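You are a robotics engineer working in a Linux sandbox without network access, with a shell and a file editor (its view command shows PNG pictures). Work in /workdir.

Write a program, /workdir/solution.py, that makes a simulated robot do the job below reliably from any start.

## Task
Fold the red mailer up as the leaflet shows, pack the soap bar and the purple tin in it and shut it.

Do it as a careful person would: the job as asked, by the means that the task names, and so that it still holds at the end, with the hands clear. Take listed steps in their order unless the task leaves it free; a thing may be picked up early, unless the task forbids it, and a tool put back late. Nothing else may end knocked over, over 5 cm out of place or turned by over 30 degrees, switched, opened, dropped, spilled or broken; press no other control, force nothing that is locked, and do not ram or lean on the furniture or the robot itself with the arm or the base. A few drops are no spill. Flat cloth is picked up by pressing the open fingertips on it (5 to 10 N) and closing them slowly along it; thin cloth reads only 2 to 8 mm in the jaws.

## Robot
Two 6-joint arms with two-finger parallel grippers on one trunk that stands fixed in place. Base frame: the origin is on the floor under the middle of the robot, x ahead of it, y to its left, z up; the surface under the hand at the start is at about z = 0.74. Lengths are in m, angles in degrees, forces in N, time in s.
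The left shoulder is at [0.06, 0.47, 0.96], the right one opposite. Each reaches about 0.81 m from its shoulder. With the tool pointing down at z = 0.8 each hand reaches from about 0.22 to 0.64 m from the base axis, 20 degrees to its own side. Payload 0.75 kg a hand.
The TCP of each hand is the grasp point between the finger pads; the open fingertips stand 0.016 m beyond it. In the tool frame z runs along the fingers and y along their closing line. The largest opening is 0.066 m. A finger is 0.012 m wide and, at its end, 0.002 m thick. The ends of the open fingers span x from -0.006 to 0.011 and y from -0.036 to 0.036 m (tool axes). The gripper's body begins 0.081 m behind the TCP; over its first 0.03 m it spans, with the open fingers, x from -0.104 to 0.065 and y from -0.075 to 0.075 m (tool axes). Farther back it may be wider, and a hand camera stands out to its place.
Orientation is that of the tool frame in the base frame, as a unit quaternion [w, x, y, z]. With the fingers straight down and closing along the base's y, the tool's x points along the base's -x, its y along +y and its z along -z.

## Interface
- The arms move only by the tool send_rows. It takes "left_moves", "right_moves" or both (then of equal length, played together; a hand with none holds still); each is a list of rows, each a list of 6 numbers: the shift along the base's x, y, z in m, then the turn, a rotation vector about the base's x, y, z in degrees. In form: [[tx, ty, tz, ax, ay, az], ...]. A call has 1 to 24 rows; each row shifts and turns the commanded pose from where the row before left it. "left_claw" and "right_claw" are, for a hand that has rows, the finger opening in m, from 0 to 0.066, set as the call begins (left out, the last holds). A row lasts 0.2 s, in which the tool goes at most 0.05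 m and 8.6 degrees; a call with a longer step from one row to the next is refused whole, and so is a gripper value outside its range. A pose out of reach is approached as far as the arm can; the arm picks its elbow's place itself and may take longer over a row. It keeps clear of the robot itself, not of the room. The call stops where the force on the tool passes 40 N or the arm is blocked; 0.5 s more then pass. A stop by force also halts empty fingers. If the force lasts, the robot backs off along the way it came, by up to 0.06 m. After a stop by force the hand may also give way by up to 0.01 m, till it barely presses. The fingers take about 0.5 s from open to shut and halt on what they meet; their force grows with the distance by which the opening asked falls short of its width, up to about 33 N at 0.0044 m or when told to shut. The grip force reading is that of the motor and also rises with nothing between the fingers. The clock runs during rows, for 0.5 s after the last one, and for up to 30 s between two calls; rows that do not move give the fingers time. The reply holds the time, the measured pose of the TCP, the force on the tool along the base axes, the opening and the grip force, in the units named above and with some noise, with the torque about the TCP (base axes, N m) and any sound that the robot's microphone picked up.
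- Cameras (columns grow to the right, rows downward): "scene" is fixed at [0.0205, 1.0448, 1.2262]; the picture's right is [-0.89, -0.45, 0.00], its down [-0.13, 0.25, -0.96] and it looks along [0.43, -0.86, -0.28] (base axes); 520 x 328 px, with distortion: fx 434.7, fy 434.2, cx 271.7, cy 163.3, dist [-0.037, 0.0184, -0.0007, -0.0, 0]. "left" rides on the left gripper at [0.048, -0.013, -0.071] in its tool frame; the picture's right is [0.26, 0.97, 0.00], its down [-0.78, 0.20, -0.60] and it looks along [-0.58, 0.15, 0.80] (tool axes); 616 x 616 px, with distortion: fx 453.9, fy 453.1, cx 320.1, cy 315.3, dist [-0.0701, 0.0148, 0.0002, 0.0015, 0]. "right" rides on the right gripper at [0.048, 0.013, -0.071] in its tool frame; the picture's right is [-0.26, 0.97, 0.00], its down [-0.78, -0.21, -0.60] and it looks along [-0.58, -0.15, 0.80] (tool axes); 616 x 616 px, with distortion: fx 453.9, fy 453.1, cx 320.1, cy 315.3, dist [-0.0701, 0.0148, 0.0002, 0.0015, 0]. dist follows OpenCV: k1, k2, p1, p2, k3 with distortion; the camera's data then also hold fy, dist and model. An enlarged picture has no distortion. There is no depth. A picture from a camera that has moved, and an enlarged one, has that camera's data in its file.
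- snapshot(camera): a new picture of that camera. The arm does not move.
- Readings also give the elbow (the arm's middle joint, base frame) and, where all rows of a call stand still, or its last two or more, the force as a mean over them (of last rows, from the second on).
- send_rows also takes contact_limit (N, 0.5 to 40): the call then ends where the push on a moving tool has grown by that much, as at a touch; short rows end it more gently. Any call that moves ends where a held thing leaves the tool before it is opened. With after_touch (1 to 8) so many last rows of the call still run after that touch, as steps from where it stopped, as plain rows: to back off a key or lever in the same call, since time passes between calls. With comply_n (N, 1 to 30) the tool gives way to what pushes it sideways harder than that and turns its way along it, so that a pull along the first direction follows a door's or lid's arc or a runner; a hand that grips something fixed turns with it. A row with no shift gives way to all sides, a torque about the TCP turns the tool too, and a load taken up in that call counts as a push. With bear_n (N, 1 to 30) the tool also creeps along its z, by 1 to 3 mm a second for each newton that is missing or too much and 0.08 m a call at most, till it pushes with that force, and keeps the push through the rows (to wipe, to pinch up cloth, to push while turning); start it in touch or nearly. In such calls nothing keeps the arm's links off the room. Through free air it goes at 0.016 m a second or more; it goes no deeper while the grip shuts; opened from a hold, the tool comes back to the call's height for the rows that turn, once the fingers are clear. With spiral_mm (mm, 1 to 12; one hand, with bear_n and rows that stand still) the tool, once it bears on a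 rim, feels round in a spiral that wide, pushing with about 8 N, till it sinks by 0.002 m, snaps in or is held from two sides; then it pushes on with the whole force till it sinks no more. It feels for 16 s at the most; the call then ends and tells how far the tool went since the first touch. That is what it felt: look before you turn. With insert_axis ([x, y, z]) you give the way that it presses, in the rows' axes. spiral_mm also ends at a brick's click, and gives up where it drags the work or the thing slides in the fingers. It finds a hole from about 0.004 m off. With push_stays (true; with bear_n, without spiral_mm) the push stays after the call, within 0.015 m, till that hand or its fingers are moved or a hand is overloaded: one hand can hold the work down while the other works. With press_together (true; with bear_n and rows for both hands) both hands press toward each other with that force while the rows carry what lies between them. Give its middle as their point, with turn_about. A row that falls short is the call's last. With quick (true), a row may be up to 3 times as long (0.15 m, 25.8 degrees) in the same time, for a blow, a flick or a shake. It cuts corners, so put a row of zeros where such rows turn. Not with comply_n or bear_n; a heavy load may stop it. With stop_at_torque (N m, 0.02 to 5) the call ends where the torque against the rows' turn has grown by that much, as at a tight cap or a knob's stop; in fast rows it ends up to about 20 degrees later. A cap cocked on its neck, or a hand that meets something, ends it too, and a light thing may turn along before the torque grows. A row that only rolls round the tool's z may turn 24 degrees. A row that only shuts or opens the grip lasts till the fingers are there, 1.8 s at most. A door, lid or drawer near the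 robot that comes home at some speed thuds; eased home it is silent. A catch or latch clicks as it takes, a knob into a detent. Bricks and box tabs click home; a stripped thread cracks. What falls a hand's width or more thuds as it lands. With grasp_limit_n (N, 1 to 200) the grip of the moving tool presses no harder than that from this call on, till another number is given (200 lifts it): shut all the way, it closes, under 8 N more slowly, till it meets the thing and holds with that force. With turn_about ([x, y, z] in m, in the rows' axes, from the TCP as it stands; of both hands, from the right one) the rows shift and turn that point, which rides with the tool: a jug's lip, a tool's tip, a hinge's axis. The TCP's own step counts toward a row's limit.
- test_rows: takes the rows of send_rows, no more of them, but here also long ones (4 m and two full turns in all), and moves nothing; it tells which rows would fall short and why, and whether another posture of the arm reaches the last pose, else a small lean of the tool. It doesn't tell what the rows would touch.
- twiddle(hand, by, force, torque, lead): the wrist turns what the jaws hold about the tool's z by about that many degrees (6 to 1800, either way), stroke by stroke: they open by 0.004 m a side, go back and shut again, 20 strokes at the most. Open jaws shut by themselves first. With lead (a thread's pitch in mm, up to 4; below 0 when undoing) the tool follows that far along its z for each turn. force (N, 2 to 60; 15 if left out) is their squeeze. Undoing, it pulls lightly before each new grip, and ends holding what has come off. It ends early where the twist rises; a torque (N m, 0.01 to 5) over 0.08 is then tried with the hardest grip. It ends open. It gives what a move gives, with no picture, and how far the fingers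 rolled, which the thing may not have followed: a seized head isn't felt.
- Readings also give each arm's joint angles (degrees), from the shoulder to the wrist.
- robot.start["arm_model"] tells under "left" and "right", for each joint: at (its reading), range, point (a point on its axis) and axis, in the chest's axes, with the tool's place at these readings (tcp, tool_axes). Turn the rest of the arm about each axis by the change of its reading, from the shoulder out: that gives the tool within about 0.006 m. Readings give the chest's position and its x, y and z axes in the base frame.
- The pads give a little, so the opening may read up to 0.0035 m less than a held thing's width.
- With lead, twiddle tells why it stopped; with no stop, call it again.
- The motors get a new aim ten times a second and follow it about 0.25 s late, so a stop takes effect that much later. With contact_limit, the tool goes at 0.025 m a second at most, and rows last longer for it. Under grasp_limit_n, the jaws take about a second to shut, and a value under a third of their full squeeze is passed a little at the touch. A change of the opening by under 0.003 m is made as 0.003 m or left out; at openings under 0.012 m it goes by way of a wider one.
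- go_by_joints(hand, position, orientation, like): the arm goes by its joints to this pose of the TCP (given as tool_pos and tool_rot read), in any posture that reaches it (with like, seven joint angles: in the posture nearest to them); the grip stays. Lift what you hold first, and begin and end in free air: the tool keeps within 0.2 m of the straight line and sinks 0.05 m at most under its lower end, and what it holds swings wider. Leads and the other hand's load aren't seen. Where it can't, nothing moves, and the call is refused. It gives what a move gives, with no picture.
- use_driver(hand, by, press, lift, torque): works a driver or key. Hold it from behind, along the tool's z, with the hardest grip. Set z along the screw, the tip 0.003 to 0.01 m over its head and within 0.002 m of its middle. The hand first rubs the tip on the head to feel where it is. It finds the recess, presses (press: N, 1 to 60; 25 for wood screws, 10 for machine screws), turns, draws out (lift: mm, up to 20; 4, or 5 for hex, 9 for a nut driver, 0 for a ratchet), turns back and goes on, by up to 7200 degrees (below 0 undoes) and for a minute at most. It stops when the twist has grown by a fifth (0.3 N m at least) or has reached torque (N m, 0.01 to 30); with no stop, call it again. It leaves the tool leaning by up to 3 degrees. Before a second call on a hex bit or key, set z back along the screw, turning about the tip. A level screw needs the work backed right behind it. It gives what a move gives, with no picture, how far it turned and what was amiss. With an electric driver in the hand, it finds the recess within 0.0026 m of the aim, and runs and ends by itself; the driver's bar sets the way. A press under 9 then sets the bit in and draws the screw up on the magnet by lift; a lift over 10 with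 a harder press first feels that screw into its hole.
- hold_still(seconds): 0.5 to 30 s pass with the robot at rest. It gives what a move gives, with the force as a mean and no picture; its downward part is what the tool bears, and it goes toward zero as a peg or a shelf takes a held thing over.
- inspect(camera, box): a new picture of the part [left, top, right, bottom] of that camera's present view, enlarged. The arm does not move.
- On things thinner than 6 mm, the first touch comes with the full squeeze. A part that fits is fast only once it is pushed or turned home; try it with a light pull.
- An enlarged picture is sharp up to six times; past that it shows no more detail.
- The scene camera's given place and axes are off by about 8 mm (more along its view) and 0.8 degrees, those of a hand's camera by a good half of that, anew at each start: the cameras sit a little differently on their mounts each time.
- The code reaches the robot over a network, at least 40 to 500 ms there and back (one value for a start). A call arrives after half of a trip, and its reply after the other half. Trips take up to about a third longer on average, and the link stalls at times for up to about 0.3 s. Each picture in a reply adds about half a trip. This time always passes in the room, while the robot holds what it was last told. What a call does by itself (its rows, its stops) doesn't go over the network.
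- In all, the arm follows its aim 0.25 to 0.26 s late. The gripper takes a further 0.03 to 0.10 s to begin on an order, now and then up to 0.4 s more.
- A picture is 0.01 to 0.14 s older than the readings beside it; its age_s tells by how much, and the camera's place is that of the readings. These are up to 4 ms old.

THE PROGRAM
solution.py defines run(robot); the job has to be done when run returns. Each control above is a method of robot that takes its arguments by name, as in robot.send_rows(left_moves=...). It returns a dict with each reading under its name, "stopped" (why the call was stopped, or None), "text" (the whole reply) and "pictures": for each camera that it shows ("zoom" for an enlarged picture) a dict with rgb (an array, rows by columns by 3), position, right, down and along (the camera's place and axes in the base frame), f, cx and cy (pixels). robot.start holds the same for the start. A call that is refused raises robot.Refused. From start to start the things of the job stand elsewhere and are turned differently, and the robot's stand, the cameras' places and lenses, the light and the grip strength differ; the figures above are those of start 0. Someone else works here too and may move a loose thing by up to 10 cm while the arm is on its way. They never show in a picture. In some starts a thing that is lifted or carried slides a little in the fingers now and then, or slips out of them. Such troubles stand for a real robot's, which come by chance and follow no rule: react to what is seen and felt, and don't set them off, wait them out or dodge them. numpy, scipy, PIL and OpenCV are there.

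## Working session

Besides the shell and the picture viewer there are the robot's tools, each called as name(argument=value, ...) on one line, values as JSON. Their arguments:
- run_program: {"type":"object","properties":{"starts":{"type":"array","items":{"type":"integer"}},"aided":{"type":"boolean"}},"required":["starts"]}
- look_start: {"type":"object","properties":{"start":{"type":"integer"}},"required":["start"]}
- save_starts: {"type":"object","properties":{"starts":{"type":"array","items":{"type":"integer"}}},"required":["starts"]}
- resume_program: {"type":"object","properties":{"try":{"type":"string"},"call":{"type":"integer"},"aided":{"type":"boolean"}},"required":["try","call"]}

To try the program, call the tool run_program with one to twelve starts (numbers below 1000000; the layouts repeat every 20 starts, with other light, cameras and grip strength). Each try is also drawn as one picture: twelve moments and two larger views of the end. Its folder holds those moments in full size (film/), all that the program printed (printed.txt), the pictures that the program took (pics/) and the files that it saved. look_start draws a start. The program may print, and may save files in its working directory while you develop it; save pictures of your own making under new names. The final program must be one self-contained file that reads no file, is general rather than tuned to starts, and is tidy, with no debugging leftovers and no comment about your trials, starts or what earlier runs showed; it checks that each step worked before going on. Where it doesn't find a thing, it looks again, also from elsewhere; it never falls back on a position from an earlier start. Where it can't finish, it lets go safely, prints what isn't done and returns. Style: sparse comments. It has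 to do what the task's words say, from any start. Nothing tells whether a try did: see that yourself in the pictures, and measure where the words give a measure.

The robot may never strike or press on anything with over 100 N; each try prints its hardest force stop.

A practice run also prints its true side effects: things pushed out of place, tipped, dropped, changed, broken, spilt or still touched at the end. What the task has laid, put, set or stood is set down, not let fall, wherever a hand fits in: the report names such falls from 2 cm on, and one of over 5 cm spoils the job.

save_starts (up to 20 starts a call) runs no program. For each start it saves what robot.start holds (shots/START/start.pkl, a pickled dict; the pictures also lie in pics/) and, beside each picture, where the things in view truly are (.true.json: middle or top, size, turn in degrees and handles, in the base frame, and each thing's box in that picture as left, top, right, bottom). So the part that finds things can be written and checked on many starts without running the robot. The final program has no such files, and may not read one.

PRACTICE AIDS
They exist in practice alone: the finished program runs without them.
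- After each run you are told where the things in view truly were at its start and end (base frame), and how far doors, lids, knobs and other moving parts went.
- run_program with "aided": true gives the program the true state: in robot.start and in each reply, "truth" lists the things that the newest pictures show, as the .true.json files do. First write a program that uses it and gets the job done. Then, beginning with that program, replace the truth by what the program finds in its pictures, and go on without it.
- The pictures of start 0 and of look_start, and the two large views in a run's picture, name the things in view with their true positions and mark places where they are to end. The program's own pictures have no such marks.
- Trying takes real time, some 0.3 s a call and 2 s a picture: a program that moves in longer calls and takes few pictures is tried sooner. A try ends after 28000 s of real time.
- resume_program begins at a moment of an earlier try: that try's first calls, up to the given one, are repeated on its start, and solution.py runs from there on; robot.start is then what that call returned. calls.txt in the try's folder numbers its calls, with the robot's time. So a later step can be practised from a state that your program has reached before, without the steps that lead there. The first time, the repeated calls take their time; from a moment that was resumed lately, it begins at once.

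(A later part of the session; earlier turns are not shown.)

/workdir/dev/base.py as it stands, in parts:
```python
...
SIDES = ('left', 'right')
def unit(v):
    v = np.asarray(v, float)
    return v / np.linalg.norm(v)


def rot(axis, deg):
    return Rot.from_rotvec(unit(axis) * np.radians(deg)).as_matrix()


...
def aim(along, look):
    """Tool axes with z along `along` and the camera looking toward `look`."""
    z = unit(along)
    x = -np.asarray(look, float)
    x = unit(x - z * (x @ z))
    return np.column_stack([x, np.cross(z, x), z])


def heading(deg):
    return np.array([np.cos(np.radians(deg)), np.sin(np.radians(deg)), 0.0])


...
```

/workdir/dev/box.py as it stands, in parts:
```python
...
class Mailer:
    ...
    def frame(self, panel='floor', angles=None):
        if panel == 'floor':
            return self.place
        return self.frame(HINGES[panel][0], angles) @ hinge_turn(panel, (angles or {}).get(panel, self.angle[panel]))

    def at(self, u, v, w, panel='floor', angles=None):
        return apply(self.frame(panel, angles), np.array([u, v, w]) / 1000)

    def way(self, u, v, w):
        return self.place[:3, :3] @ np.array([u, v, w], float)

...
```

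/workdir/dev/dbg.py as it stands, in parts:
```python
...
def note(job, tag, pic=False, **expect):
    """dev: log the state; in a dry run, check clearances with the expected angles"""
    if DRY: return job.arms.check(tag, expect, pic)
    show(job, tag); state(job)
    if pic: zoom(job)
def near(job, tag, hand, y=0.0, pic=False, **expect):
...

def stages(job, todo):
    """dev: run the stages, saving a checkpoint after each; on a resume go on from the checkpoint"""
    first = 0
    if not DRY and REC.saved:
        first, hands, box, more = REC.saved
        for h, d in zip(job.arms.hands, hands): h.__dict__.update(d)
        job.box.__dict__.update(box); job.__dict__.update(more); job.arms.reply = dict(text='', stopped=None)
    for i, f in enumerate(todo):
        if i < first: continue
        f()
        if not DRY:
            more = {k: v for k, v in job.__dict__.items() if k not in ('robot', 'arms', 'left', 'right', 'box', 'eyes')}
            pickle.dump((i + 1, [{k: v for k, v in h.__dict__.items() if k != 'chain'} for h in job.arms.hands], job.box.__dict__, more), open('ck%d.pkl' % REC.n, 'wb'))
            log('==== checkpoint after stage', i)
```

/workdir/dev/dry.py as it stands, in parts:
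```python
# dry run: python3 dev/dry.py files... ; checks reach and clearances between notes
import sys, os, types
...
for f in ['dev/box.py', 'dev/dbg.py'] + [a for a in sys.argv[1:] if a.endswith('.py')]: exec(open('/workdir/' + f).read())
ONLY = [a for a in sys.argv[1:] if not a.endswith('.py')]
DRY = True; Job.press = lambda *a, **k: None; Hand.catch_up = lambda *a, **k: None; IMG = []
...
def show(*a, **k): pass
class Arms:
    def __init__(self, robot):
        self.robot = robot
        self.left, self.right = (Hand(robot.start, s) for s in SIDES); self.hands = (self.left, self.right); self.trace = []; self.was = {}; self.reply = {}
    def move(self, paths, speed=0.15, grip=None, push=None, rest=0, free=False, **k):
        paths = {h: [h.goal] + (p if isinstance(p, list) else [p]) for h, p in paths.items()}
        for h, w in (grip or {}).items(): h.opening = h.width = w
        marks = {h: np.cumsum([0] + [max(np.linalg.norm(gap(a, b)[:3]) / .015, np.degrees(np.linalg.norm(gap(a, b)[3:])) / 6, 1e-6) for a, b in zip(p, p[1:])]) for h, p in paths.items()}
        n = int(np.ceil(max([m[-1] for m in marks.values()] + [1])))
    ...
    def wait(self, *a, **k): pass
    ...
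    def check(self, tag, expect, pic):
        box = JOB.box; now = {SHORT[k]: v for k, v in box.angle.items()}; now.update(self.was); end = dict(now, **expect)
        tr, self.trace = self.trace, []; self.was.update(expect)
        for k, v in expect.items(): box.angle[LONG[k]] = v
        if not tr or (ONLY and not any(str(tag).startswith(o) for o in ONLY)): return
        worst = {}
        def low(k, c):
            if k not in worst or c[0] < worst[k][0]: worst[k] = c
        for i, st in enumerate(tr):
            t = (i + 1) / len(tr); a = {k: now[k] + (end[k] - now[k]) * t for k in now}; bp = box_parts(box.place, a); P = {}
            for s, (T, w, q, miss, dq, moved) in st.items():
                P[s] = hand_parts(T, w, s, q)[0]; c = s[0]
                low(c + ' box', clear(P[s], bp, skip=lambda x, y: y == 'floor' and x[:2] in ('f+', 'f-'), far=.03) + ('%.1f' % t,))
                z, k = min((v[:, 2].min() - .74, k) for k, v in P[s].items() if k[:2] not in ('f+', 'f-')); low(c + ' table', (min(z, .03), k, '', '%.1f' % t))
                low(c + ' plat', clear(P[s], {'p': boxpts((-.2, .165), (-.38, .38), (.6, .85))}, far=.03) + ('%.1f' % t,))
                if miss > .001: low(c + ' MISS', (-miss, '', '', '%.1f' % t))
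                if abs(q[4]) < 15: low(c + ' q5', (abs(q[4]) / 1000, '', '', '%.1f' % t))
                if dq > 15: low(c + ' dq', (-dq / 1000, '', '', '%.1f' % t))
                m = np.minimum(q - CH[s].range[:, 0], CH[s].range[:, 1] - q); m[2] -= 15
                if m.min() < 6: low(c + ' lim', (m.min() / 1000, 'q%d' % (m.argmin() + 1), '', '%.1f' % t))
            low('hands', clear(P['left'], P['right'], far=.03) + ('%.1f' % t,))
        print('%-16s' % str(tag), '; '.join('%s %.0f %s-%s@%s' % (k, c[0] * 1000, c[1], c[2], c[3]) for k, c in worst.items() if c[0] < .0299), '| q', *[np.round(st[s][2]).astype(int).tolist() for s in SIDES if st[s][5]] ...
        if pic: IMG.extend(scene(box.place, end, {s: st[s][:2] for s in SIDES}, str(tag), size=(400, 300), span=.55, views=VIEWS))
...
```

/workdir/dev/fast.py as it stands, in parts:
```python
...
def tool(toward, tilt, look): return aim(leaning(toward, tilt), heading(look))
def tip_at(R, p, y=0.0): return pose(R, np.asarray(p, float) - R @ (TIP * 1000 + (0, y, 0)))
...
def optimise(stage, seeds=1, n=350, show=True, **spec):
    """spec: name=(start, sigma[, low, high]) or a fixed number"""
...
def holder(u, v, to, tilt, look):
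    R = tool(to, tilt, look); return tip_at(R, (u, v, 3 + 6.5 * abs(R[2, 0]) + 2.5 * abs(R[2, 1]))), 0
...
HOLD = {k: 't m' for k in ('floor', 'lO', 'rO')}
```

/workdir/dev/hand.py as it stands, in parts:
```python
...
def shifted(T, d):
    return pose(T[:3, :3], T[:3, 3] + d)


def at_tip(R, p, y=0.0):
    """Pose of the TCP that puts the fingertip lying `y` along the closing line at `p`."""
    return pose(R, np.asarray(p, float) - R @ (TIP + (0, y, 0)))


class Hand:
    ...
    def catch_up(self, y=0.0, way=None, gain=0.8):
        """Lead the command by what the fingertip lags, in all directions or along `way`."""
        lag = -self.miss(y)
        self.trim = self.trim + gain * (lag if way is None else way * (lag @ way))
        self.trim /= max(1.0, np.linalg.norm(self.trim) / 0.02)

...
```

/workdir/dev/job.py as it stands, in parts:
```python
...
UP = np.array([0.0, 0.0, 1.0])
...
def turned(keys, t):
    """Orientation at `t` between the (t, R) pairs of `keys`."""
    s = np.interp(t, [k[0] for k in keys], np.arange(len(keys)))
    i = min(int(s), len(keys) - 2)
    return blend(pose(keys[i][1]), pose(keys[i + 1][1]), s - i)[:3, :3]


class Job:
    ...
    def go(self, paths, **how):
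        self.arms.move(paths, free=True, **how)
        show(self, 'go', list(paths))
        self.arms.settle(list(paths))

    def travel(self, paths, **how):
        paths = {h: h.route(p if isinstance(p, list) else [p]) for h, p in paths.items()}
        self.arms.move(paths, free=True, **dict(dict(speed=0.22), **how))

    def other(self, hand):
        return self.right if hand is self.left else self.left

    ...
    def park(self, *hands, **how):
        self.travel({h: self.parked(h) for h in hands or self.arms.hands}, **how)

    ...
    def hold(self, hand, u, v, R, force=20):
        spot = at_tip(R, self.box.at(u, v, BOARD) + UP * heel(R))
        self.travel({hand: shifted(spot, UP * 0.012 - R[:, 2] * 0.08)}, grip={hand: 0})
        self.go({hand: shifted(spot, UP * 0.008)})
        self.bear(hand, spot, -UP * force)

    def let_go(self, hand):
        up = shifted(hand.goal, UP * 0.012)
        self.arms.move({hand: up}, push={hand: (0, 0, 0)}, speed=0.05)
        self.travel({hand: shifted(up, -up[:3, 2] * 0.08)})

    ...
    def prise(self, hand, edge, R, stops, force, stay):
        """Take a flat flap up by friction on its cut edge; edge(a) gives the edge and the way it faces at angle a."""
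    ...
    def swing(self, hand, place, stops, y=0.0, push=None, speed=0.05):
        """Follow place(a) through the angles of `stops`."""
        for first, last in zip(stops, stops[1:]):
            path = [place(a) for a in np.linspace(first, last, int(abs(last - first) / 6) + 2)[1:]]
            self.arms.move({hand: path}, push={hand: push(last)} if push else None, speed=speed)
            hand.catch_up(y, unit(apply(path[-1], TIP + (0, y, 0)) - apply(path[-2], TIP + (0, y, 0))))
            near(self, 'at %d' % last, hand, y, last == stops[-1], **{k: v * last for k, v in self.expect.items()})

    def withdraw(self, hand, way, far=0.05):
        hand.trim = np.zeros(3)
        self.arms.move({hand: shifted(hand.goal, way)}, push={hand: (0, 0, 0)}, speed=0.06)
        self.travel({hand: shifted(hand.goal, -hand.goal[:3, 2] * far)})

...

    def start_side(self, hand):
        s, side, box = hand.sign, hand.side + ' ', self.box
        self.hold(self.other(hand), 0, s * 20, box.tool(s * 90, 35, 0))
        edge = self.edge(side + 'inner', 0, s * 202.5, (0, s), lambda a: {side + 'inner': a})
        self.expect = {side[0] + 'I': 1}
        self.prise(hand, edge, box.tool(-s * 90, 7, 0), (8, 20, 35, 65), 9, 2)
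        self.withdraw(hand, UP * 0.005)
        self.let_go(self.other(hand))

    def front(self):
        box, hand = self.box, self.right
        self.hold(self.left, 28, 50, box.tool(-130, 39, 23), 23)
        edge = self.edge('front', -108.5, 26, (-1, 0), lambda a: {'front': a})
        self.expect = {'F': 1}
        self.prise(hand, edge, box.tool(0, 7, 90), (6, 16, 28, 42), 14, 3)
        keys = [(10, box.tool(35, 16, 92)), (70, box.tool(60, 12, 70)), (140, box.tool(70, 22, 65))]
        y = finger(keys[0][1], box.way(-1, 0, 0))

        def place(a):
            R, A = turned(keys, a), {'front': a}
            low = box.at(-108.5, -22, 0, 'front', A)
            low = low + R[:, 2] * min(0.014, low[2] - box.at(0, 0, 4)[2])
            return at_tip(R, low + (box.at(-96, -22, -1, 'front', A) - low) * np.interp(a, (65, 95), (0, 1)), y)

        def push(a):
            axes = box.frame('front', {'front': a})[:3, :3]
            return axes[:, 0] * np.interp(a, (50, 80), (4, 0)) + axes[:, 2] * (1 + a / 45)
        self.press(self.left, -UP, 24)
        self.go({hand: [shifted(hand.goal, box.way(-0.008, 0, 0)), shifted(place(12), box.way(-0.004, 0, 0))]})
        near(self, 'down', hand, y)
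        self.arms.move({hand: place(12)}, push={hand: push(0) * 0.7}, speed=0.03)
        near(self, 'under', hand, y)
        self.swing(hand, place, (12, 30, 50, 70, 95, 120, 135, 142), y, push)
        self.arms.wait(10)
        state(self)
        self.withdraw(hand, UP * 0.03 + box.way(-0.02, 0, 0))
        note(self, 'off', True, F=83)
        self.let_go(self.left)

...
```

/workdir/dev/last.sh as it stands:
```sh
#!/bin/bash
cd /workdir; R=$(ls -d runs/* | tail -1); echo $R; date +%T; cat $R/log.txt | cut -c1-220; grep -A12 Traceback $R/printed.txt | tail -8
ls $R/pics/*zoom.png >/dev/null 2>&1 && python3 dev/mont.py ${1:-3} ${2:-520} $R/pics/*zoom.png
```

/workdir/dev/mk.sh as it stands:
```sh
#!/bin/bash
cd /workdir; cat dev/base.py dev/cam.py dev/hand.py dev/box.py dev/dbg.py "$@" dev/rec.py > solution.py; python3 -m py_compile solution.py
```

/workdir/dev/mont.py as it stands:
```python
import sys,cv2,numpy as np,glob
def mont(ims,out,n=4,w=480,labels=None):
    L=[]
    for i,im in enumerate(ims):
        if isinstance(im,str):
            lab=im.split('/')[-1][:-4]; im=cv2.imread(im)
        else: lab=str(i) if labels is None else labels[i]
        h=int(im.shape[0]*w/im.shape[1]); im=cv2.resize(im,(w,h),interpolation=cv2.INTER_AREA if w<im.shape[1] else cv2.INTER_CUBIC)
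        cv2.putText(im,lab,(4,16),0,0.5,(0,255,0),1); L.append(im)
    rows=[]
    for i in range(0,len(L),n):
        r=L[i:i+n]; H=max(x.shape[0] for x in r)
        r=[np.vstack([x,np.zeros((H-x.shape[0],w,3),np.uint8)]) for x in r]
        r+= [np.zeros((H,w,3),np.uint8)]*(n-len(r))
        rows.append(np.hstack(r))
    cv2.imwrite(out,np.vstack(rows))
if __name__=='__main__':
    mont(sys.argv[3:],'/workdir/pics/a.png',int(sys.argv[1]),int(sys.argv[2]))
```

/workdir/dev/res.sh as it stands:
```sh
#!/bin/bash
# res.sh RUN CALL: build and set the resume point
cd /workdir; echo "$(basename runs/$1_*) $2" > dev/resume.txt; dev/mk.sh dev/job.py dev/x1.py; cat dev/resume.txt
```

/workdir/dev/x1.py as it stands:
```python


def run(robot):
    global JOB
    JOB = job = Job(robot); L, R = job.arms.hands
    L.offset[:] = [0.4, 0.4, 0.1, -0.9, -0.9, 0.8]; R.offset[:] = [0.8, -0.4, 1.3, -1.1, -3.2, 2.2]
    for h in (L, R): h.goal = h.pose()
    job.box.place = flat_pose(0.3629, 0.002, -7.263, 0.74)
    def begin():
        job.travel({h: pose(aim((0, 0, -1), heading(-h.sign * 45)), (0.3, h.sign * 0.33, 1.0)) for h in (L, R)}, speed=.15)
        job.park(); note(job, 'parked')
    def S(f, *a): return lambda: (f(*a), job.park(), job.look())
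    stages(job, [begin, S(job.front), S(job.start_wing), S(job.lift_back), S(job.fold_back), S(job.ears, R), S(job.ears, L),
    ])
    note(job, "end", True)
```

```bash
cd /workdir
cat > dev/o4.py <<'EOF'
exec(open('/workdir/dev/fast.py').read())
def sided(s, H, P): return dict(left=P, right=H) if s > 0 else dict(left=H, right=P)
def vec(a, b, k): return tool(np.degrees(np.arctan2(b, a)), np.hypot(a, b), k)
ROLL = [((160, 30), (138, 78), 50, 0, 40), ((116, 30), (94, 78), 55, 25, 50), ((92, 38), (58, 72), 90, 25, 50), ((92, 40), (54, 56), 90, 45, 60), ((92, 38), (60, 40), 90, 60, 75), ((91, 28), (80, 28), 90, 90, 90)]
def jaws(s, u, L, U, lean, k=180):
    L, U = np.array([u, s * L[0], L[1]], float), np.array([u, s * U[0], U[1]], float); y = unit(U - L); z = np.cross(y, (1, 0, 0)) * -s
    z = z if z[2] < 0 else -z
    R = rot(y, 0) @ aim(z + np.array([np.tan(np.radians(lean)), 0, 0]), heading(k)); return tip_at(R, (L + U) / 2), np.linalg.norm(U - L)
def state(W, s, far):
    c, o = ('l', 'r') if s > 0 else ('r', 'l'); A = dict(F=W, B=W, rW=29, lFe=90, lBe=88, rFe=90, rBe=88)
    A.update({o + 'O': far[0], o + 'T': far[1], o + 'I': far[2]}); return A, c, o
def roll(pu, lean, hu, hv, ha, hb, hk, far=(0, 0, 0), k=180, sides=(-1, 1), W=72):
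    for s in sides:
        A, c, o = state(W, s, far); Rh = vec(ha, s * hb, s * hk); H = tip_at(Rh, (hu, s * hv, 3 + 6.5 * abs(Rh[2, 0]) + 2.5 * abs(Rh[2, 1]))), 0
        for L, U, O, T, I in ROLL:
            A = dict(A, **{c + 'O': O, c + 'T': T, c + 'I': I})
            yield A, sided(s, H, jaws(s, pu, L, U, lean, k)), {SIDES[s < 0]: {c + n: 't m f' for n in ('O', 'T', 'I', 'Fe', 'Be')}, SIDES[s > 0]: HOLD}
if __name__ == '__main__':
  PL = dict(x=368, y=-3, yaw=-2); far = eval(sys.argv[1])
  for hk in (0, 90, -90, 170):
    optimise(roll, 1, 220, far=list(far), pu=(-5, 4, -12, 5), lean=0, hu=(0, 10), hv=(-35, 10, -70, 0), ha=(15, 8), hb=(20, 8), hk=(hk, 30), **PL)
EOF
(python3 dev/o4.py 0,0,0 > /tmp/a1 & python3 dev/o4.py 90,90,90 > /tmp/a2; wait; cat /tmp/a1 /tmp/a2 | sed 's/x=368 y=-3 yaw=-2//')
```

```text
roll -13.4 far=[0, 0, 0] lean=0  pu=-9 hu=-2 hv=-36 ha=19 hb=20 hk=-2 | -9 hands rail-rail@5; -6 l f+-lFe@0; -6 r f--rFe@6; -2 l q5@0; -2 r q5@6
roll -11.4 far=[0, 0, 0] lean=0  pu=0 hu=17 hv=-44 ha=14 hb=20 hk=127 | -6 hands rail-rail@5; -5 r cam-rW@5; -3 l f--lFe@0; 2 r q5@6; 3 l q5@0
roll -9.5 far=[0, 0, 0] lean=0  pu=-9 hu=8 hv=-40 ha=13 hb=16 hk=-101 | -4 hands cam-rail@5; -4 hands rail-cam@11; -2 r rail-rW@6; -2 l f+-lFe@0; 1 r cam-rW@5
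roll -12.9 far=[0, 0, 0] lean=0  pu=-2 hu=8 hv=-35 ha=15 hb=22 hk=175 | -9 hands rail-rail@5; -5 l f--lFe@0; -5 r f+-rFe@6; -4 r cam-rW@5; -2 r q5@6
roll -15.2 far=[90, 90, 90] lean=0  pu=-5 hu=2 hv=-35 ha=16 hb=21 hk=-2 | -9 hands rail-rail@5; -9 r block-rW@6; -9 l f+-lI@0; -1 r q5@6; -1 r cam-rW@5
roll -20.8 far=[90, 90, 90] lean=0  pu=-5 hu=26 hv=-56 ha=5 hb=25 hk=110 | -15 l f+-lI@0; -15 r f--rI@6; -9 hands block-rail@4; -9 hands rail-block@10; -1 r cam-rW@5
roll -10.5 far=[90, 90, 90] lean=0  pu=-12 hu=-3 hv=-36 ha=9 hb=16 hk=-94 | -4 hands cam-rail@4; -4 hands rail-cam@10; -3 l f+-lI@0; -3 r f--rI@6; 4 r q4@1
roll -14.6 far=[90, 90, 90] lean=0  pu=-7 hu=5 hv=-34 ha=14 hb=20 hk=179 | -10 hands rail-rail@5; -6 l f--lI@0; -6 r f+-rI@6; 0 r cam-rW@5; 2 r q5@6
```

```bash
cd /workdir; cat > dev/o5.py <<'EOF'
src=open('/workdir/dev/o4.py').read(); exec(src[:src.index("if __name__")])
def side(pu, hu, hv, ha, hb, hk, k, W=70):
    for s, far in ((-1, (0, 0, 0)), (1, (90, 90, 90))):
        A, c, o = state(W, s, far); Rh = vec(ha, s * hb, s * hk); H = tip_at(Rh, (hu, s * hv, 3 + 6.5 * abs(Rh[2, 0]) + 2.5 * abs(Rh[2, 1]))), 0
        tch = {SIDES[s < 0]: {c + n: 't m f' for n in ('O', 'T', 'I', 'Fe', 'Be')}, SIDES[s > 0]: HOLD}
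        R = tool(-s * 90, 7, k); A1 = dict(A, **{c + 'I': 60})
        yield A1, sided(s, H, (tip_at(R, on(c + 'I', pu, s * 202.5, 0, A1), fy(R, np.array([0, s, 0.]))), 66)), tch
        A1 = dict(A, **{c + 'O': 92, c + 'I': 45})
        yield A1, sided(s, H, (tip_at(tool(-s * 90, 50, k), (pu, s * 90, 42)), 0)), tch
        for L, U, O, T, I in ROLL[1:4]:
            A = dict(A, **{c + 'O': O, c + 'T': T, c + 'I': I})
            yield A, sided(s, H, jaws(s, pu, L, U, 0, k)), tch
    yield 20 - abs(hu - pu) * .3, 'offset'
PL = dict(x=368, y=-3, yaw=-2); k = int(sys.argv[1])
for hk in (0, -90, 170):
    optimise(side, 1, 250, k=k, pu=(-8, 4, -14, 5), hu=(0, 10), hv=(-25, 10, -70, 0), ha=(8, 8), hb=(12, 8), hk=(hk, 30), **PL)
EOF
(python3 dev/o5.py 180 > /tmp/a1 & python3 dev/o5.py 0 > /tmp/a2; wait; cat /tmp/a1 /tmp/a2 | sed 's/x=368 y=-3 yaw=-2//')
```

```text
side -13.6 k=180  pu=-14 hu=4 hv=-36 ha=5 hb=11 hk=5 | -9 l block-lid@0; -9 r block-lid@5; 4 r q4@2; 4 l q6@9; 6 r q6@4
side -0.0 k=180  pu=-13 hu=-6 hv=-24 ha=6 hb=11 hk=-89 | 4 r q4@2; 4 l q6@9; 6 r q6@4; 8 l q4@7; 9 r cam-rW@4
side -0.8 k=180  pu=-14 hu=-2 hv=-29 ha=2 hb=11 hk=181 | 4 r q4@2; 4 l q6@9; 5 hands m+-rail@9; 5 hands rail-m-@4; 6 r f+-rI@5
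side -2.8 k=0  pu=-12 hu=-13 hv=-33 ha=17 hb=9 hk=-4 | -1 r block-rW@4; 3 l block-lW@9; 5 r q4@2; 5 r f--rI@5; 5 l rail-rI@1
side -2.0 k=0  pu=-9 hu=-6 hv=-23 ha=6 hb=12 hk=-89 | -1 r block-rW@4; 4 l block-lW@9; 5 r q4@2; 8 l q4@7; 9 r f--rI@5
side -2.3 k=0  pu=-3 hu=-18 hv=-25 ha=1 hb=14 hk=179 | -1 r block-rW@4; 4 l block-lW@9; 5 r q4@2; 6 hands f--rail@9; 6 hands rail-f+@4
```

```bash
cd /workdir; python3 - <<'EOF'
s=open('dev/job.py').read()
i=s.index("    def start_side("); j=s.index("    def front(")
s=s[:i]+s[j:]
s+='''
    def jaws(self, s, lower, upper, u=-10):
        """Pose and opening that put the two fingertips at these (v, w) beside the side wall `s`."""
        box = self.box
        a, b = box.at(u, s * lower[0], lower[1]), box.at(u, s * upper[0], upper[1])
        tilt = np.degrees(np.arctan2(upper[1] - lower[1], lower[0] - upper[0]))
        return at_tip(box.tool(-s * 90, tilt, 180), (a + b) / 2), np.linalg.norm(a - b)

    def lift_side(self, hand):
        s, side, box = hand.sign, hand.side + ' ', self.box
        self.hold(self.other(hand), -6, -s * 24, box.tool(s * 61, 12.5, -s * 89))
        edge = self.edge(side + 'inner', -10, s * 202.5, (0, s), lambda a: {side + 'inner': a})
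        self.expect = {side[0] + 'I': 1}
        self.prise(hand, edge, box.tool(-s * 90, 7, 180), (7, 20, 35, 58), 9, 2)
        self.withdraw(hand, UP * 0.005 + box.way(0, s * 0.015, 0), 0.02)
        keys = [(30, box.tool(-s * 90, 43, 180)), (90, box.tool(-s * 90, 55, 180))]
        start = at_tip(keys[0][1], box.at(-10, s * 200, 7))
        self.travel({hand: shifted(start, box.way(0, s * 0.01, 0.03))}, grip={hand: 0})
        self.go({hand: start})
        note(self, 'beside', True)
        self.arms.move({hand: at_tip(keys[0][1], box.at(-10, s * 160, 10))}, push={hand: box.way(0, -s * 2, 0)}, speed=0.04)
        near(self, 'wedge', hand, 0, True, **{side[0] + 'O': 15, side[0] + 'I': 45})

        def place(a):
            return at_tip(turned(keys, a), box.at(-10, s * 131, -3, side + 'outer', {side + 'outer': a}))
        self.expect = {side[0] + 'O': 1}
        self.swing(hand, place, (24, 30, 55, 80, 94), 0, lambda a: box.frame(side + 'outer', {side + 'outer': a})[:3, 2] * a / 45)
        self.arms.wait(5)
        state(self)
        hand.trim = np.zeros(3)
        self.arms.move({hand: [place(70), place(45), shifted(place(45), box.way(0, s * 0.035, 0))]}, push={hand: (0, 0, 0)})
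        note(self, 'off', True, **{side[0] + 'O': 50})

    def roll_side(self, hand):
        s, side, box, arms = hand.sign, hand.side + ' ', self.box, self.arms
        keys = np.array([(160, 30, 138, 78), (116, 30, 94, 78), (92, 38, 58, 72), (92, 40, 54, 56), (92, 38, 60, 40), (91, 28, 70, 28)], float)
        start, opening = self.jaws(s, keys[0, :2], keys[0, 2:])
        self.go({hand: start}, grip={hand: opening})
        note(self, 'open', True)
        for t in (1, 1.5, 2, 2.5, 3, 3.5, 4, 4.5, 5):
            k = [np.interp(t, range(len(keys)), column) for column in keys.T]
            goal, opening = self.jaws(s, k[:2], k[2:])
            arms.move({hand: goal}, grip={hand: opening}, push={hand: box.way(0, -s * np.interp(t, (2, 3.5), (2, 0)), -np.interp(t, (1.5, 3), (0, 3)))}, speed=0.05)
            hand.catch_up(0, gain=0.5)
            near(self, 'roll %.1f' % t, hand, 0, t in (1, 2, 3, 4, 5), **{side[0] + n: np.interp(t, range(6), a) for n, a in (('O', (50, 55, 90, 90, 90, 90)), ('T', (0, 25, 25, 45, 60, 75)), ('I', (40, 50, 50, 60, 75, 85)))})
            if t == 3:
                self.let_go(self.other(hand))
        for opening in (0.015, 0.008, 0):
            arms.move({}, grip={hand: opening}, rest=4)
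            near(self, 'pinch', hand, 0, opening == 0, **{side[0] + 'T': 90, side[0] + 'I': 90})
        hand.trim = np.zeros(3)
        arms.move({}, grip={hand: 0.03}, push={hand: (0, 0, 0)}, rest=3)
        near(self, 'open', hand, 0, True)
        self.travel({hand: shifted(hand.goal, UP * 0.07)})
        note(self, 'off', True)
'''
open('dev/job.py','w').write(s)
s=open('dev/x1.py').read()
s=s.replace("S(job.ears, L),\n","S(job.ears, L),\n        lambda: job.lift_side(R), S(job.roll_side, R),\n")
open('dev/x1.py','w').write(s)
s=open('dev/dry.py').read()
s=s.replace("ONLY = [a for a in sys.argv[1:] if not a.endswith('.py')]","ONLY = [a for a in sys.argv[1:] if not a.endswith('.py') and not a.isdigit()]; FROM = max([int(a) for a in sys.argv[1:] if a.isdigit()] + [0]); STAGE = 0")
s=s.replace("        if not tr or (ONLY","        if not tr or STAGE < FROM or (ONLY")
s=s.replace("class Arms:","def stages(job, todo):\n    global STAGE\n    for STAGE, f in enumerate(todo): f()\nclass Arms:")
s=s.replace("skip=lambda x, y: y == 'floor' and x[:2] in ('f+', 'f-')","skip=lambda x, y: (y == 'floor' or (y[1:] == 'O' and a[y] == 0)) and x[:2] in ('f+', 'f-')")
open('dev/dry.py','w').write(s)
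EOF
python3 dev/dry.py dev/job.py dev/x1.py 7 | cut -c1-220; dev/res.sh 029 275
```

```text
over             l box 7 rail-lW@0.8; r box 6 f+1-rt2@1.0 | q [46, 28, 113, 8, 33, -133]
down             l box 7 rail-lW@0.5; r box 5 f-1-rT@0.5 | q [46, 29, 113, 8, 33, -133]
in               l box 7 rail-lW@1.0; r box -1 f+1-rI@1.0 | q [47, 29, 112, 8, 33, -132]
at 7             l box 7 rail-lW@1.0; r box -2 f+1-rI@1.0 | q [47, 29, 112, 7, 34, -132]
at 20            l box 7 rail-lW@1.0; r box -2 f+1-rI@1.0 | q [47, 27, 111, 7, 36, -131]
at 35            l box 7 rail-lW@1.0; r box -2 f+1-rI@1.0 | q [47, 26, 110, 6, 38, -130]
at 58            l box 7 rail-lW@0.5; r box -2 f+1-rI@0.5 | q [49, 26, 106, 6, 42, -128]
off              l box 7 rail-lW@1.0; r box 15 cam-rW@1.0 | q [48, 25, 107, 6, 43, -129]
beside           l box 7 rail-lW@0.0; r box 1 f-1-rt2@1.0; r table 20 rail-@1.0 | q [28, 29, 135, 108, 36, 112]
wedge            l box 7 rail-lW@0.3; r box -2 f-1-rt2@0.7; r table 21 rail-@0.3 | q [34, 30, 130, 109, 33, 118]
at 30            l box 7 rail-lW@0.3; r box -13 f-1-rI@1.0; r table 26 rail-@0.3 | q [38, 30, 126, 107, 30, 125]
at 55            l box 7 rail-lW@0.5; r box -8 f-1-rI@0.5 | q [38, 30, 126, 111, 34, 121]
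at 80            l box 7 rail-lW@0.5; r box 1 f-1-rO@0.5 | q [38, 31, 125, 117, 39, 117]
at 94            l box 7 rail-lW@1.0; r box 0 f-1-rFe@1.0 | q [39, 32, 124, 119, 40, 116]
off              l box 7 rail-lW@0.2; r box 9 f-1-rO@0.2 | q [33, 28, 131, 109, 35, 118]
open             l box 7 rail-lW@0.2; r box 7 f-1-rI@0.2; r table 22 rail-@1.0 | q [28, 34, 134, 120, 59, 102]
roll 1.0         l box 7 rail-lW@0.3; r box -7 f-1-rI@1.0; r table 22 rail-@0.3 | q [35, 35, 128, 125, 55, 105]
roll 1.5         l box 7 rail-lW@0.5; r box -6 f-1-rI@0.5 | q [39, 31, 125, 118, 40, 117]
roll 2.0         l box 7 rail-lW@0.5; r box -3 f-1-rI@0.5 | q [43, 28, 118, 98, 27, 141]
roll 2.5         l box 7 rail-lW@0.5; r box -1 f-1-rI@0.5; r dq -19 -@1.0; r MISS -46 -@1.0; r lim 0 q6-@1.0 | q [46, 28, 112, 62, 22, 175]
roll 3.0         l box 7 rail-lW@0.5; r box -0 f-1-rI@0.5; r MISS -671 -@1.0; r dq -21 -@0.5; r lim 0 q6-@0.5; hands 29 cam-f-1@1.0 | q [50, 29, 104, 25, 30, 175]
roll 3.5         l box 9 rail-lW@0.1; r box 0 f-1-rI@1.0; r MISS -937 -@1.0; r dq -16 -@0.1; r lim 0 q6-@0.1; hands 24 cam-rail@0.3 | q [52, 32, 97, 12, 39, 175]
roll 4.0         r box -1 f-1-rI@0.5; r MISS -1133 -@1.0; r lim 0 q6-@0.5; hands 22 cam-rail@0.5 | q [54, 37, 87, 2, 52, 175]
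roll 4.5         r box -1 f-1-rI@1.0; r MISS -1146 -@1.0; r lim 0 q6-@1.0 | q [54, 38, 87, 1, 53, 175]
roll 5.0         r box -1 f-1-rI@1.0; r MISS -1166 -@1.0; r lim 0 q6-@1.0 | q [55, 39, 85, 0, 55, 175]
pinch            r box -2 f+1-rO@1.0; r MISS -1166 -@1.0; r lim 0 q6-@1.0 | q
pinch            r box -5 f+1-rO@1.0; r MISS -1166 -@1.0; r lim 0 q6-@1.0 | q
pinch            r box -8 f+1-rO@1.0; r MISS -1166 -@1.0; r lim 0 q6-@1.0 | q
open             r box 6 f+1-rO@1.0; r MISS -1166 -@1.0; r lim 0 q6-@1.0 | q
off              r box -21 block-tuck@0.5; r MISS -1062 -@0.0; r lim 0 q6-@0.0; hands -35 cam-block@0.8 | q [55, 33, 82, 0, 65, -118]
end              r box 28 cam-tuck@0.1; hands 10 cam-rail@0.0 | q [32, 0, 116, 10, 59, -63] [32, 0, 116, 10, 59, -63]
029_start1 275
```

```bash
cd /workdir; python3 - <<'EOF'
s=open('dev/job.py').read()
s=s.replace("        return at_tip(box.tool(-s * 90, tilt, 180), (a + b) / 2), np.linalg.norm(a - b)","        R = box.tool(-s * 90, tilt, 0)\n        return at_tip(rot(R[:, 1], np.interp(tilt, (0, 30), (16, 0)) * np.sign(np.cross(R[:, 1], R[:, 2]) @ box.way(1, 0, 0))) @ R, (a + b) / 2), np.linalg.norm(a - b)")
s=s.replace("box.tool(-s * 90, 7, 180)","box.tool(-s * 90, 7, 0)").replace("box.tool(-s * 90, 43, 180)","box.tool(-s * 90, 43, 0)").replace("box.tool(-s * 90, 55, 180)","box.tool(-s * 90, 55, 0)")
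s=s.replace("self.hold(self.other(hand), -6, -s * 24, box.tool(s * 61, 12.5, -s * 89))","self.hold(self.other(hand), -8, -s * 24, box.tool(s * 55, 14, -s * 89))").replace("box.at(-10, s * 200, 7)","box.at(-10, s * 206, 7)")
open('dev/job.py','w').write(s)
EOF
python3 dev/dry.py dev/job.py dev/x1.py 7 | cut -c1-220 | sed 's/l box [0-9]* rail-lW@...; //'; dev/res.sh 029 275
```

```text
over             r box 6 f-1-rt2@1.0 | q [45, 28, 113, 8, 34, 46]
down             r box 5 f+1-rT@0.5 | q [45, 29, 113, 8, 33, 46]
in               r box -1 f-1-rI@1.0 | q [46, 30, 111, 8, 34, 47]
at 7             r box -2 f-1-rI@1.0 | q [46, 29, 111, 7, 35, 47]
at 20            r box -2 f-1-rI@1.0 | q [46, 28, 110, 7, 37, 48]
at 35            r box -2 f-1-rI@1.0 | q [47, 27, 109, 7, 39, 49]
at 58            r box -2 f-1-rI@0.5 | q [48, 26, 106, 6, 42, 51]
off              r box 27 f+1-rFe@1.0 | q [48, 25, 106, 6, 43, 51]
beside           r box 7 f+1-rt2@1.0; r table 20 rail-@1.0 | q [26, 29, 135, 106, 36, -67]
wedge            r box -0 f+1-rt2@0.8; r table 21 rail-@0.2 | q [33, 30, 129, 107, 33, -61]
at 30            r box -13 f+1-rI@1.0; r table 26 rail-@0.3 | q [38, 30, 125, 105, 30, -53]
at 55            r box -8 f+1-rI@0.5 | q [37, 30, 125, 110, 34, -58]
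at 80            r box 1 f+1-rO@0.5 | q [38, 31, 124, 115, 39, -62]
at 94            r box 0 f+1-rFe@1.0 | q [39, 32, 123, 118, 40, -64]
off              r box 9 f+1-rO@0.2 | q [33, 28, 130, 107, 35, -61]
open             r box 7 f+1-rI@0.2; r table 22 rail-@1.0 | q [27, 34, 133, 119, 59, -78]
roll 1.0         r box -7 f+1-rI@1.0; r table 22 rail-@0.3 | q [34, 35, 127, 123, 55, -74]
roll 1.5         r box -6 f+1-rI@0.5 | q [38, 31, 124, 117, 40, -62]
roll 2.0         r box -3 f+1-rI@0.5 | q [43, 28, 117, 96, 27, -38]
roll 2.5         r box -1 f+1-rI@0.5; r dq -20 -@1.0 | q [46, 28, 112, 62, 23, -1]
roll 3.0         r box -1 f+1-rI@0.3; r dq -16 -@0.3; hands 30 cam-f+1@1.0 | q [51, 29, 105, 20, 26, 42]
roll 3.5         r box -0 f+1-rI@1.0; hands 26 cam-rail@0.3 | q [55, 31, 101, -1, 32, 64]
roll 4.0         r box -2 f+1-rI@0.3; hands 25 cam-rail@0.7 | q [59, 35, 94, -17, 44, 78]
roll 4.5         r box -2 f+1-rI@1.0 | q [60, 35, 93, -18, 45, 80]
roll 5.0         r box -1 f+1-rI@1.0 | q [61, 37, 92, -20, 47, 81]
pinch            r box -2 f-1-rO@1.0 | q
pinch            r box -5 f-1-rO@1.0 | q
pinch            r box -9 f-1-rO@1.0 | q
open             r box 6 f-1-rO@1.0 | q
off              r box 6 f-1-rO@0.4; hands 0 cam-rail@0.6 | q [61, 29, 90, -18, 56, 77]
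end              hands 10 cam-rail@0.0 | q [32, 0, 116, 10, 59, -63] [32, 0, 116, 10, 59, -63]
029_start1 275
```

```bash
cd /workdir; python3 - <<'EOF'
s=open('dev/job.py').read()
s=s.replace("""            if t == 3:
                self.let_go(self.other(hand))
""","""            if t == 3:
                self.let_go(self.other(hand))
                self.park(self.other(hand))
                near(self, 'alone', hand)
""")
open('dev/job.py','w').write(s)
EOF
python3 dev/dry.py dev/job.py dev/x1.py 8 alone off| cut -c1-220; dev/res.sh 029 275
```

```text
alone            l box 15 rail-lW@0.0; r box 0 f+1-rI@0.0; hands 26 cam-rail@0.1 | q [32, 0, 116, 10, 59, -63]
off              r box 6 f-1-rO@0.4 | q [61, 29, 90, -18, 56, 77]
029_start1 275
```

resume_program(try="runs/029_start1", call=275, aided=true)

```text
start 1: the program ran to its end; ended at 443 s after 108 calls; force stops 1, the hardest at 40 N; side effects: none; picture: runs/030_start1/film.png
truly, at the start (base frame, m): red mailer middle [0.363, 0.002, 0.741], turned -97.0 degrees; soap bar middle [0.655, 0.265, 0.749], turned -63.0 degrees; red mailer inside top [0.367, 0.001, 0.743], turned -97.0 degrees; purple tin middle [0.62, -0.215, 0.749], turned 115.0 degrees; red mailer right outer wall middle [0.348, -0.113, 0.741], turned to -0.0 degrees (shut 90.0, open 0.0); red mailer right wall top middle [0.345, -0.144, 0.741], turned to 0.0 degrees (shut 90.0, open 0.0); red mailer right front ear middle [0.27, -0.096, 0.741], turned to -0.0 degrees (shut 90.0, open 0.0); red mailer right inner wall middle [0.341, -0.174, 0.741], turned to 0.0 degrees (shut 90.0, open 0.0); red mailer right back ear middle [0.429, -0.116, 0.741], turned to 0.0 degrees (shut 90.0, open 0.0); red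 mailer front wall middle [0.282, 0.012, 0.741], turned to 0.0 degrees (shut 90.0, open 0.0); red mailer back wall middle [0.444, -0.008, 0.741], turned to -0.0 degrees (shut 90.0, open 0.0); red mailer right lid wing middle [0.512, -0.115, 0.741], turned to 0.0 degrees (shut 90.0, open 0.0); red mailer lid middle [0.523, -0.018, 0.741], turned to -0.0 degrees (shut 90.0, open 0.0); red mailer left outer wall middle [0.378, 0.117, 0.741], turned to -0.0 degrees (shut 90.0, open 0.0); red mailer left front ear middle [0.297, 0.12, 0.741], turned to -0.0 degrees (shut 90.0, open 0.0); red mailer left back ear middle [0.456, 0.1, 0.741], turned to 0.0 degrees (shut 90.0, open 0.0)
truly, at the end (base frame, m): red mailer middle [0.39, 0.08, 0.741], turned -98.0 degrees; soap bar middle [0.655, 0.265, 0.749], turned -63.0 degrees; red mailer inside top [0.394, 0.079, 0.743], turned -98.0 degrees; purple tin middle [0.62, -0.215, 0.749], turned 115.0 degrees; red mailer left front ear middle [0.36, 0.169, 0.775], turned to 92.9 degrees (shut 90.0, open 0.0); red mailer left inner wall middle [0.414, 0.255, 0.742], turned to -0.0 degrees (shut 90.0, open 0.0); red mailer left wall top middle [0.41, 0.225, 0.742], turned to 0.4 degrees (shut 90.0, open 0.0); red mailer left lid wing middle [0.499, 0.163, 0.841], turned to 0.2 degrees (shut 90.0, open 0.0); red mailer left outer wall middle [0.406, 0.195, 0.742], turned to 0.0 degrees (shut 90.0, open 0.0); orange salt slab middle [0.33, -0.384, 0.753], turned -94.0 degrees; red mailer left back ear middle [0.444, 0.159, 0.775], turned to 86.8 degrees (shut 90.0, open 0.0); pink salt slab middle [0.42, -0.386, 0.753], turned -94.0 degrees; red mailer front wall middle [0.326, 0.089, 0.767], turned to 67.2 degrees (shut 90.0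, open 0.0); red mailer right inner wall middle [0.366, -0.093, 0.757], turned to 24.4 degrees (shut 90.0, open 0.0); red mailer lid middle [0.486, 0.067, 0.84], turned to 0.2 degrees (shut 90.0, open 0.0); red mailer tuck flap middle [0.516, 0.063, 0.91], turned to 0.0 degrees (shut 90.0, open 0.0)
truly, parts that move: red mailer right outer wall turns from 90 (shut) to 0 (open) degrees: -0 at the start, -1.1 to 16.1 on the way, 2.5 at the end; red mailer right wall top turns from 90 (shut) to 0 (open) degrees: 0 at the start, -0.8 to 14.2 on the way, 0.8 at the end; red mailer right front ear turns from 90 (shut) to 0 (open) degrees: -0 at the start, -1.2 to 154.1 on the way, 90.8 at the end; red mailer right inner wall turns from 90 (shut) to 0 (open) degrees: 0 at the start, 0 to 49.9 on the way, 24.4 at the end; red mailer right back ear turns from 90 (shut) to 0 (open) degrees: 0 at the start, -1 to 144 on the way, 84.8 at the end; red mailer front wall turns from 90 (shut) to 0 (open) degrees: 0 at the start, 0 to 94.1 on the way, 67.2 at the end; red mailer back wall turns from 90 (shut) to 0 (open) degrees: -0 at the start, -0 to 86.2 on the way, 66.5 at the end; red mailer right lid wing turns from 90 (shut) to 0 (open) degrees: 0 at the start, 0 to 29.4 on the way, 29.2 at the end
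```

```bash
cd /workdir; dev/last.sh 4 400 | sed 's/ ?.*//; s/ l[FB]e=[0-9]*//g; s/ rW=29//' | cut -c1-190
```

```text
runs/030_start1
22:16:48
278: go | l (-9 24 14) e(-1 -0 1) F(-1 3 1) w0.0  
285: go | r (-12 -177 9) e(-2 -1 -1) F(0 1 1) w65.8  
288: over | l (-10 28 2) e(-2 4 0) F(-7 10 30) w0.0 | r (-9 -176 12) e(1 0 1) F(0 -1 0) w65.8  
289:       box (0.372 -0.005 0.741) -2.4 moved (1 -0) -0.4 tilt 0 F=67 B=65 rFe=91 rBe=85
292: down r (-12.7 -210.8 -1.3) goal (-10 -208 -1) F (-2 -2 24) w66 box (1 -0) -0.4  F=67 B=65 rFe=91 rBe=85  
294: in r (-11.3 -205.4 -0.9) goal (-10 -201 -2) F (-4 -17 15) w66 box (1 -0) -0.4  F=67 B=65 rFe=91 rBe=85  
296: at 7 r (-10.2 -202.9 1.7) goal (-10 -200 5) F (-0 -12 -3) w66 box (1 -0) -0.4  F=67 B=65 rFe=91 rBe=85  
298: at 20 r (-10.3 -200.6 17.0) goal (-10 -197 16) F (-1 -13 -1) w66 box (1 -0) -0.4  F=67 B=65 rFe=91 rBe=85 rT=10 rI=11  
300: at 35 r (-10.1 -195.0 29.2) goal (-10 -191 28) F (-2 -13 1) w66 box (1 -0) -0.4  F=67 B=65 rFe=91 rBe=85 rT=14 rI=21  
302: at 58 r (-10.4 -174.0 44.4) goal (-10 -176 41) F (-0 -5 2) w66 box (1 -0) -0.4  F=67 B=65 rFe=91 rBe=85 rO=2 rT=14 rI=49  
305:       box (0.373 -0.005 0.741) -2.4 moved (1 -0) -0.4 tilt 0 F=67 B=65 rFe=91 rBe=85 rO=2 rT=14 rI=50
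306: off | l (-9 27 2) e(-1 3 -0) F(-7 11 32) w0.0 | r (-10 -149 51) e(0 -1 -1) F(2 2 -3) w65.8  
307:       box (0.373 -0.005 0.741) -2.4 moved (1 -0) -0.4 tilt 0 F=67 B=65 rFe=91 rBe=85 rO=9 rT=7 rI=38
311: go | r (-9 -205 7) e(1 1 -0) F(-2 -1 2) w0.0  
313: beside | l (-9 27 2) e(-1 3 -0) F(-6 9 29) w0.0 | r (-10 -206 8) e(0 0 1) F(3 0 -4) w0.0  
314:       box (0.373 -0.006 0.741) -2.4 moved (1 -1) -0.4 tilt 0 F=67 B=65 rFe=91 rBe=85 rI=25
317: wedge r (-0.0 -192.5 5.7) goal (-0 -193 6) F (0 1 -0) w0 box (6 6) 0.6  F=67 B=65 rFe=91 rBe=85 rI=22 ['stopped in row 6 (left hand): the force on the tool passed its limit at 40 N (the
320: at 30 r (-12.2 -130.1 16.2) goal (-10 -128 19) F (-1 -2 -1) w0 box (11 62) -3.9  F=67 B=66 rFe=91 rBe=85 rT=3 rI=29  
322: at 55 r (-11.3 -117.4 36.4) goal (-10 -116 34) F (2 0 -3) w0 box (11 63) -4.1  F=67 B=66 rFe=91 rBe=85 rO=8 rT=6 rI=36  
324: at 80 r (-12.8 -102.3 42.3) goal (-10 -100 43) F (-2 -4 0) w0 box (11 64) -4.3  F=67 B=66 rFe=91 rBe=85 rO=11 rT=9 rI=42  
326: at 94 r (-13.0 -90.7 43.9) goal (-10 -90 44) F (-2 -4 1) w0 box (12 69) -4.7  F=67 B=66 rFe=91 rBe=85 rO=16 rT=10 rI=44  
329:       box (0.386 0.067 0.741) -6.9 moved (12 72) -4.9 tilt 0 F=67 B=66 rFe=91 rBe=85 rO=16 rT=9 rI=42
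330: off | l (-5 31 3) e(-1 -0 0) F(1 1 1) w0.0 | r (-13 -159 27) e(-3 -2 -1) F(2 1 -4) w0.0  
331:       box (0.386 0.067 0.741) -6.9 moved (12 73) -4.9 tilt 0 F=67 B=66 rFe=91 rBe=85 rO=4 rI=25
332: ==== checkpoint after stage 7
333: go | r (-14 -153 50) e(-4 -4 -4) F(1 1 2) w52.6  
336: open | l (-6 31 3) e(-1 -0 1) F(0 1 0) w0.0 | r (-11 -149 55) e(-1 0 1) F(2 0 -4) w52.6  
337:       box (0.386 0.067 0.741) -6.9 moved (12 73) -4.9 tilt 0 F=67 B=66 rFe=91 rBe=85 rO=4 rI=25
340: roll 1.0 r (-11.0 -103.8 54.8) goal (-10 -105 54) F (-2 -2 2) w53 box (14 80) -5.5  F=67 B=66 rFe=91 rBe=85 rO=3 rI=25  
343: roll 1.5 r (-9.3 -87.6 59.1) goal (-10 -90 54) F (0 -0 -2) w50 box (16 85) -5.9  F=67 B=66 rFe=91 rBe=85 rO=2 rI=24  
345: roll 2.0 r (-10.9 -73.8 55.8) goal (-10 -75 55) F (0 -0 -2) w50 box (16 85) -5.9  F=67 B=66 rFe=91 rBe=85 rO=2 rI=24  
348: roll 2.5 r (-10.8 -75.1 50.1) goal (-10 -74 52) F (1 1 -2) w44 box (16 85) -5.9  F=67 B=66 rFe=91 rBe=85 rO=2 rI=24  
350: roll 3.0 r (-11.1 -75.5 43.0) goal (-10 -73 48) F (-2 -3 0) w41 box (16 85) -5.9  F=67 B=66 rFe=91 rBe=85 rO=2 rI=24  
356: alone r (-10.7 -74.5 42.5) goal (-10 -73 48) F (-2 -2 1) w41 box (16 85) -6.0  F=67 B=66 rFe=91 rBe=85 rO=2 rI=24  
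358: roll 3.5 r (-10.8 -76.3 40.3) goal (-10 -75 44) F (-3 -3 0) w37 box (16 85) -6.0  F=67 B=66 rFe=91 rBe=85 rO=2 rI=24  
360: roll 4.0 r (-9.7 -77.3 37.3) goal (-10 -76 39) F (-1 -2 0) w32 box (16 85) -6.0  F=67 B=66 rFe=91 rBe=85 rO=2 rI=24  
363: roll 4.5 r (-10.1 -78.9 33.0) goal (-10 -78 34) F (-2 -4 2) w27 box (16 85) -6.0  F=67 B=66 rFe=91 rBe=85 rO=2 rI=24  
365: roll 5.0 r (-10.2 -80.7 27.9) goal (-10 -80 28) F (-2 -4 -0) w21 box (16 85) -6.0  F=67 B=66 rFe=91 rBe=85 rO=2 rI=24  
368: pinch r (-10.0 -80.3 27.5) goal (-10 -80 28) F (-2 -3 1) w15 box (16 85) -6.0  F=67 B=66 rFe=91 rBe=85 rO=2 rI=24  
370: pinch r (-9.7 -79.7 27.4) goal (-10 -80 28) F (-2 -3 1) w7 box (16 85) -6.0  F=67 B=66 rFe=91 rBe=85 rO=2 rI=24  
372: pinch r (-9.4 -79.4 27.4) goal (-10 -80 28) F (-1 -2 1) w0 box (16 85) -6.0  F=67 B=66 rFe=91 rBe=85 rO=2 rI=24  
375: open r (-8.3 -77.3 32.3) goal (-10 -80 28) F (1 2 -2) w30 box (16 85) -6.0  F=67 B=66 rFe=91 rBe=85 rO=2 rI=24  
377: off | r (-10 -80 100) e(-0 1 2) F(0 -0 -2) w30.0  
378:       box (0.390 0.080 0.741) -8.0 moved (16 85) -6.0 tilt 0 F=67 B=66 rFe=91 rBe=85 rO=2 rI=24
381:       box (0.390 0.080 0.741) -8.0 moved (16 85) -6.0 tilt 0 F=67 rI=24
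381: ==== checkpoint after stage 8
381: end  
382:       box (0.390 0.080 0.741) -8.0 moved (0 0) 0.0 tilt 0 F=67 rI=24
```

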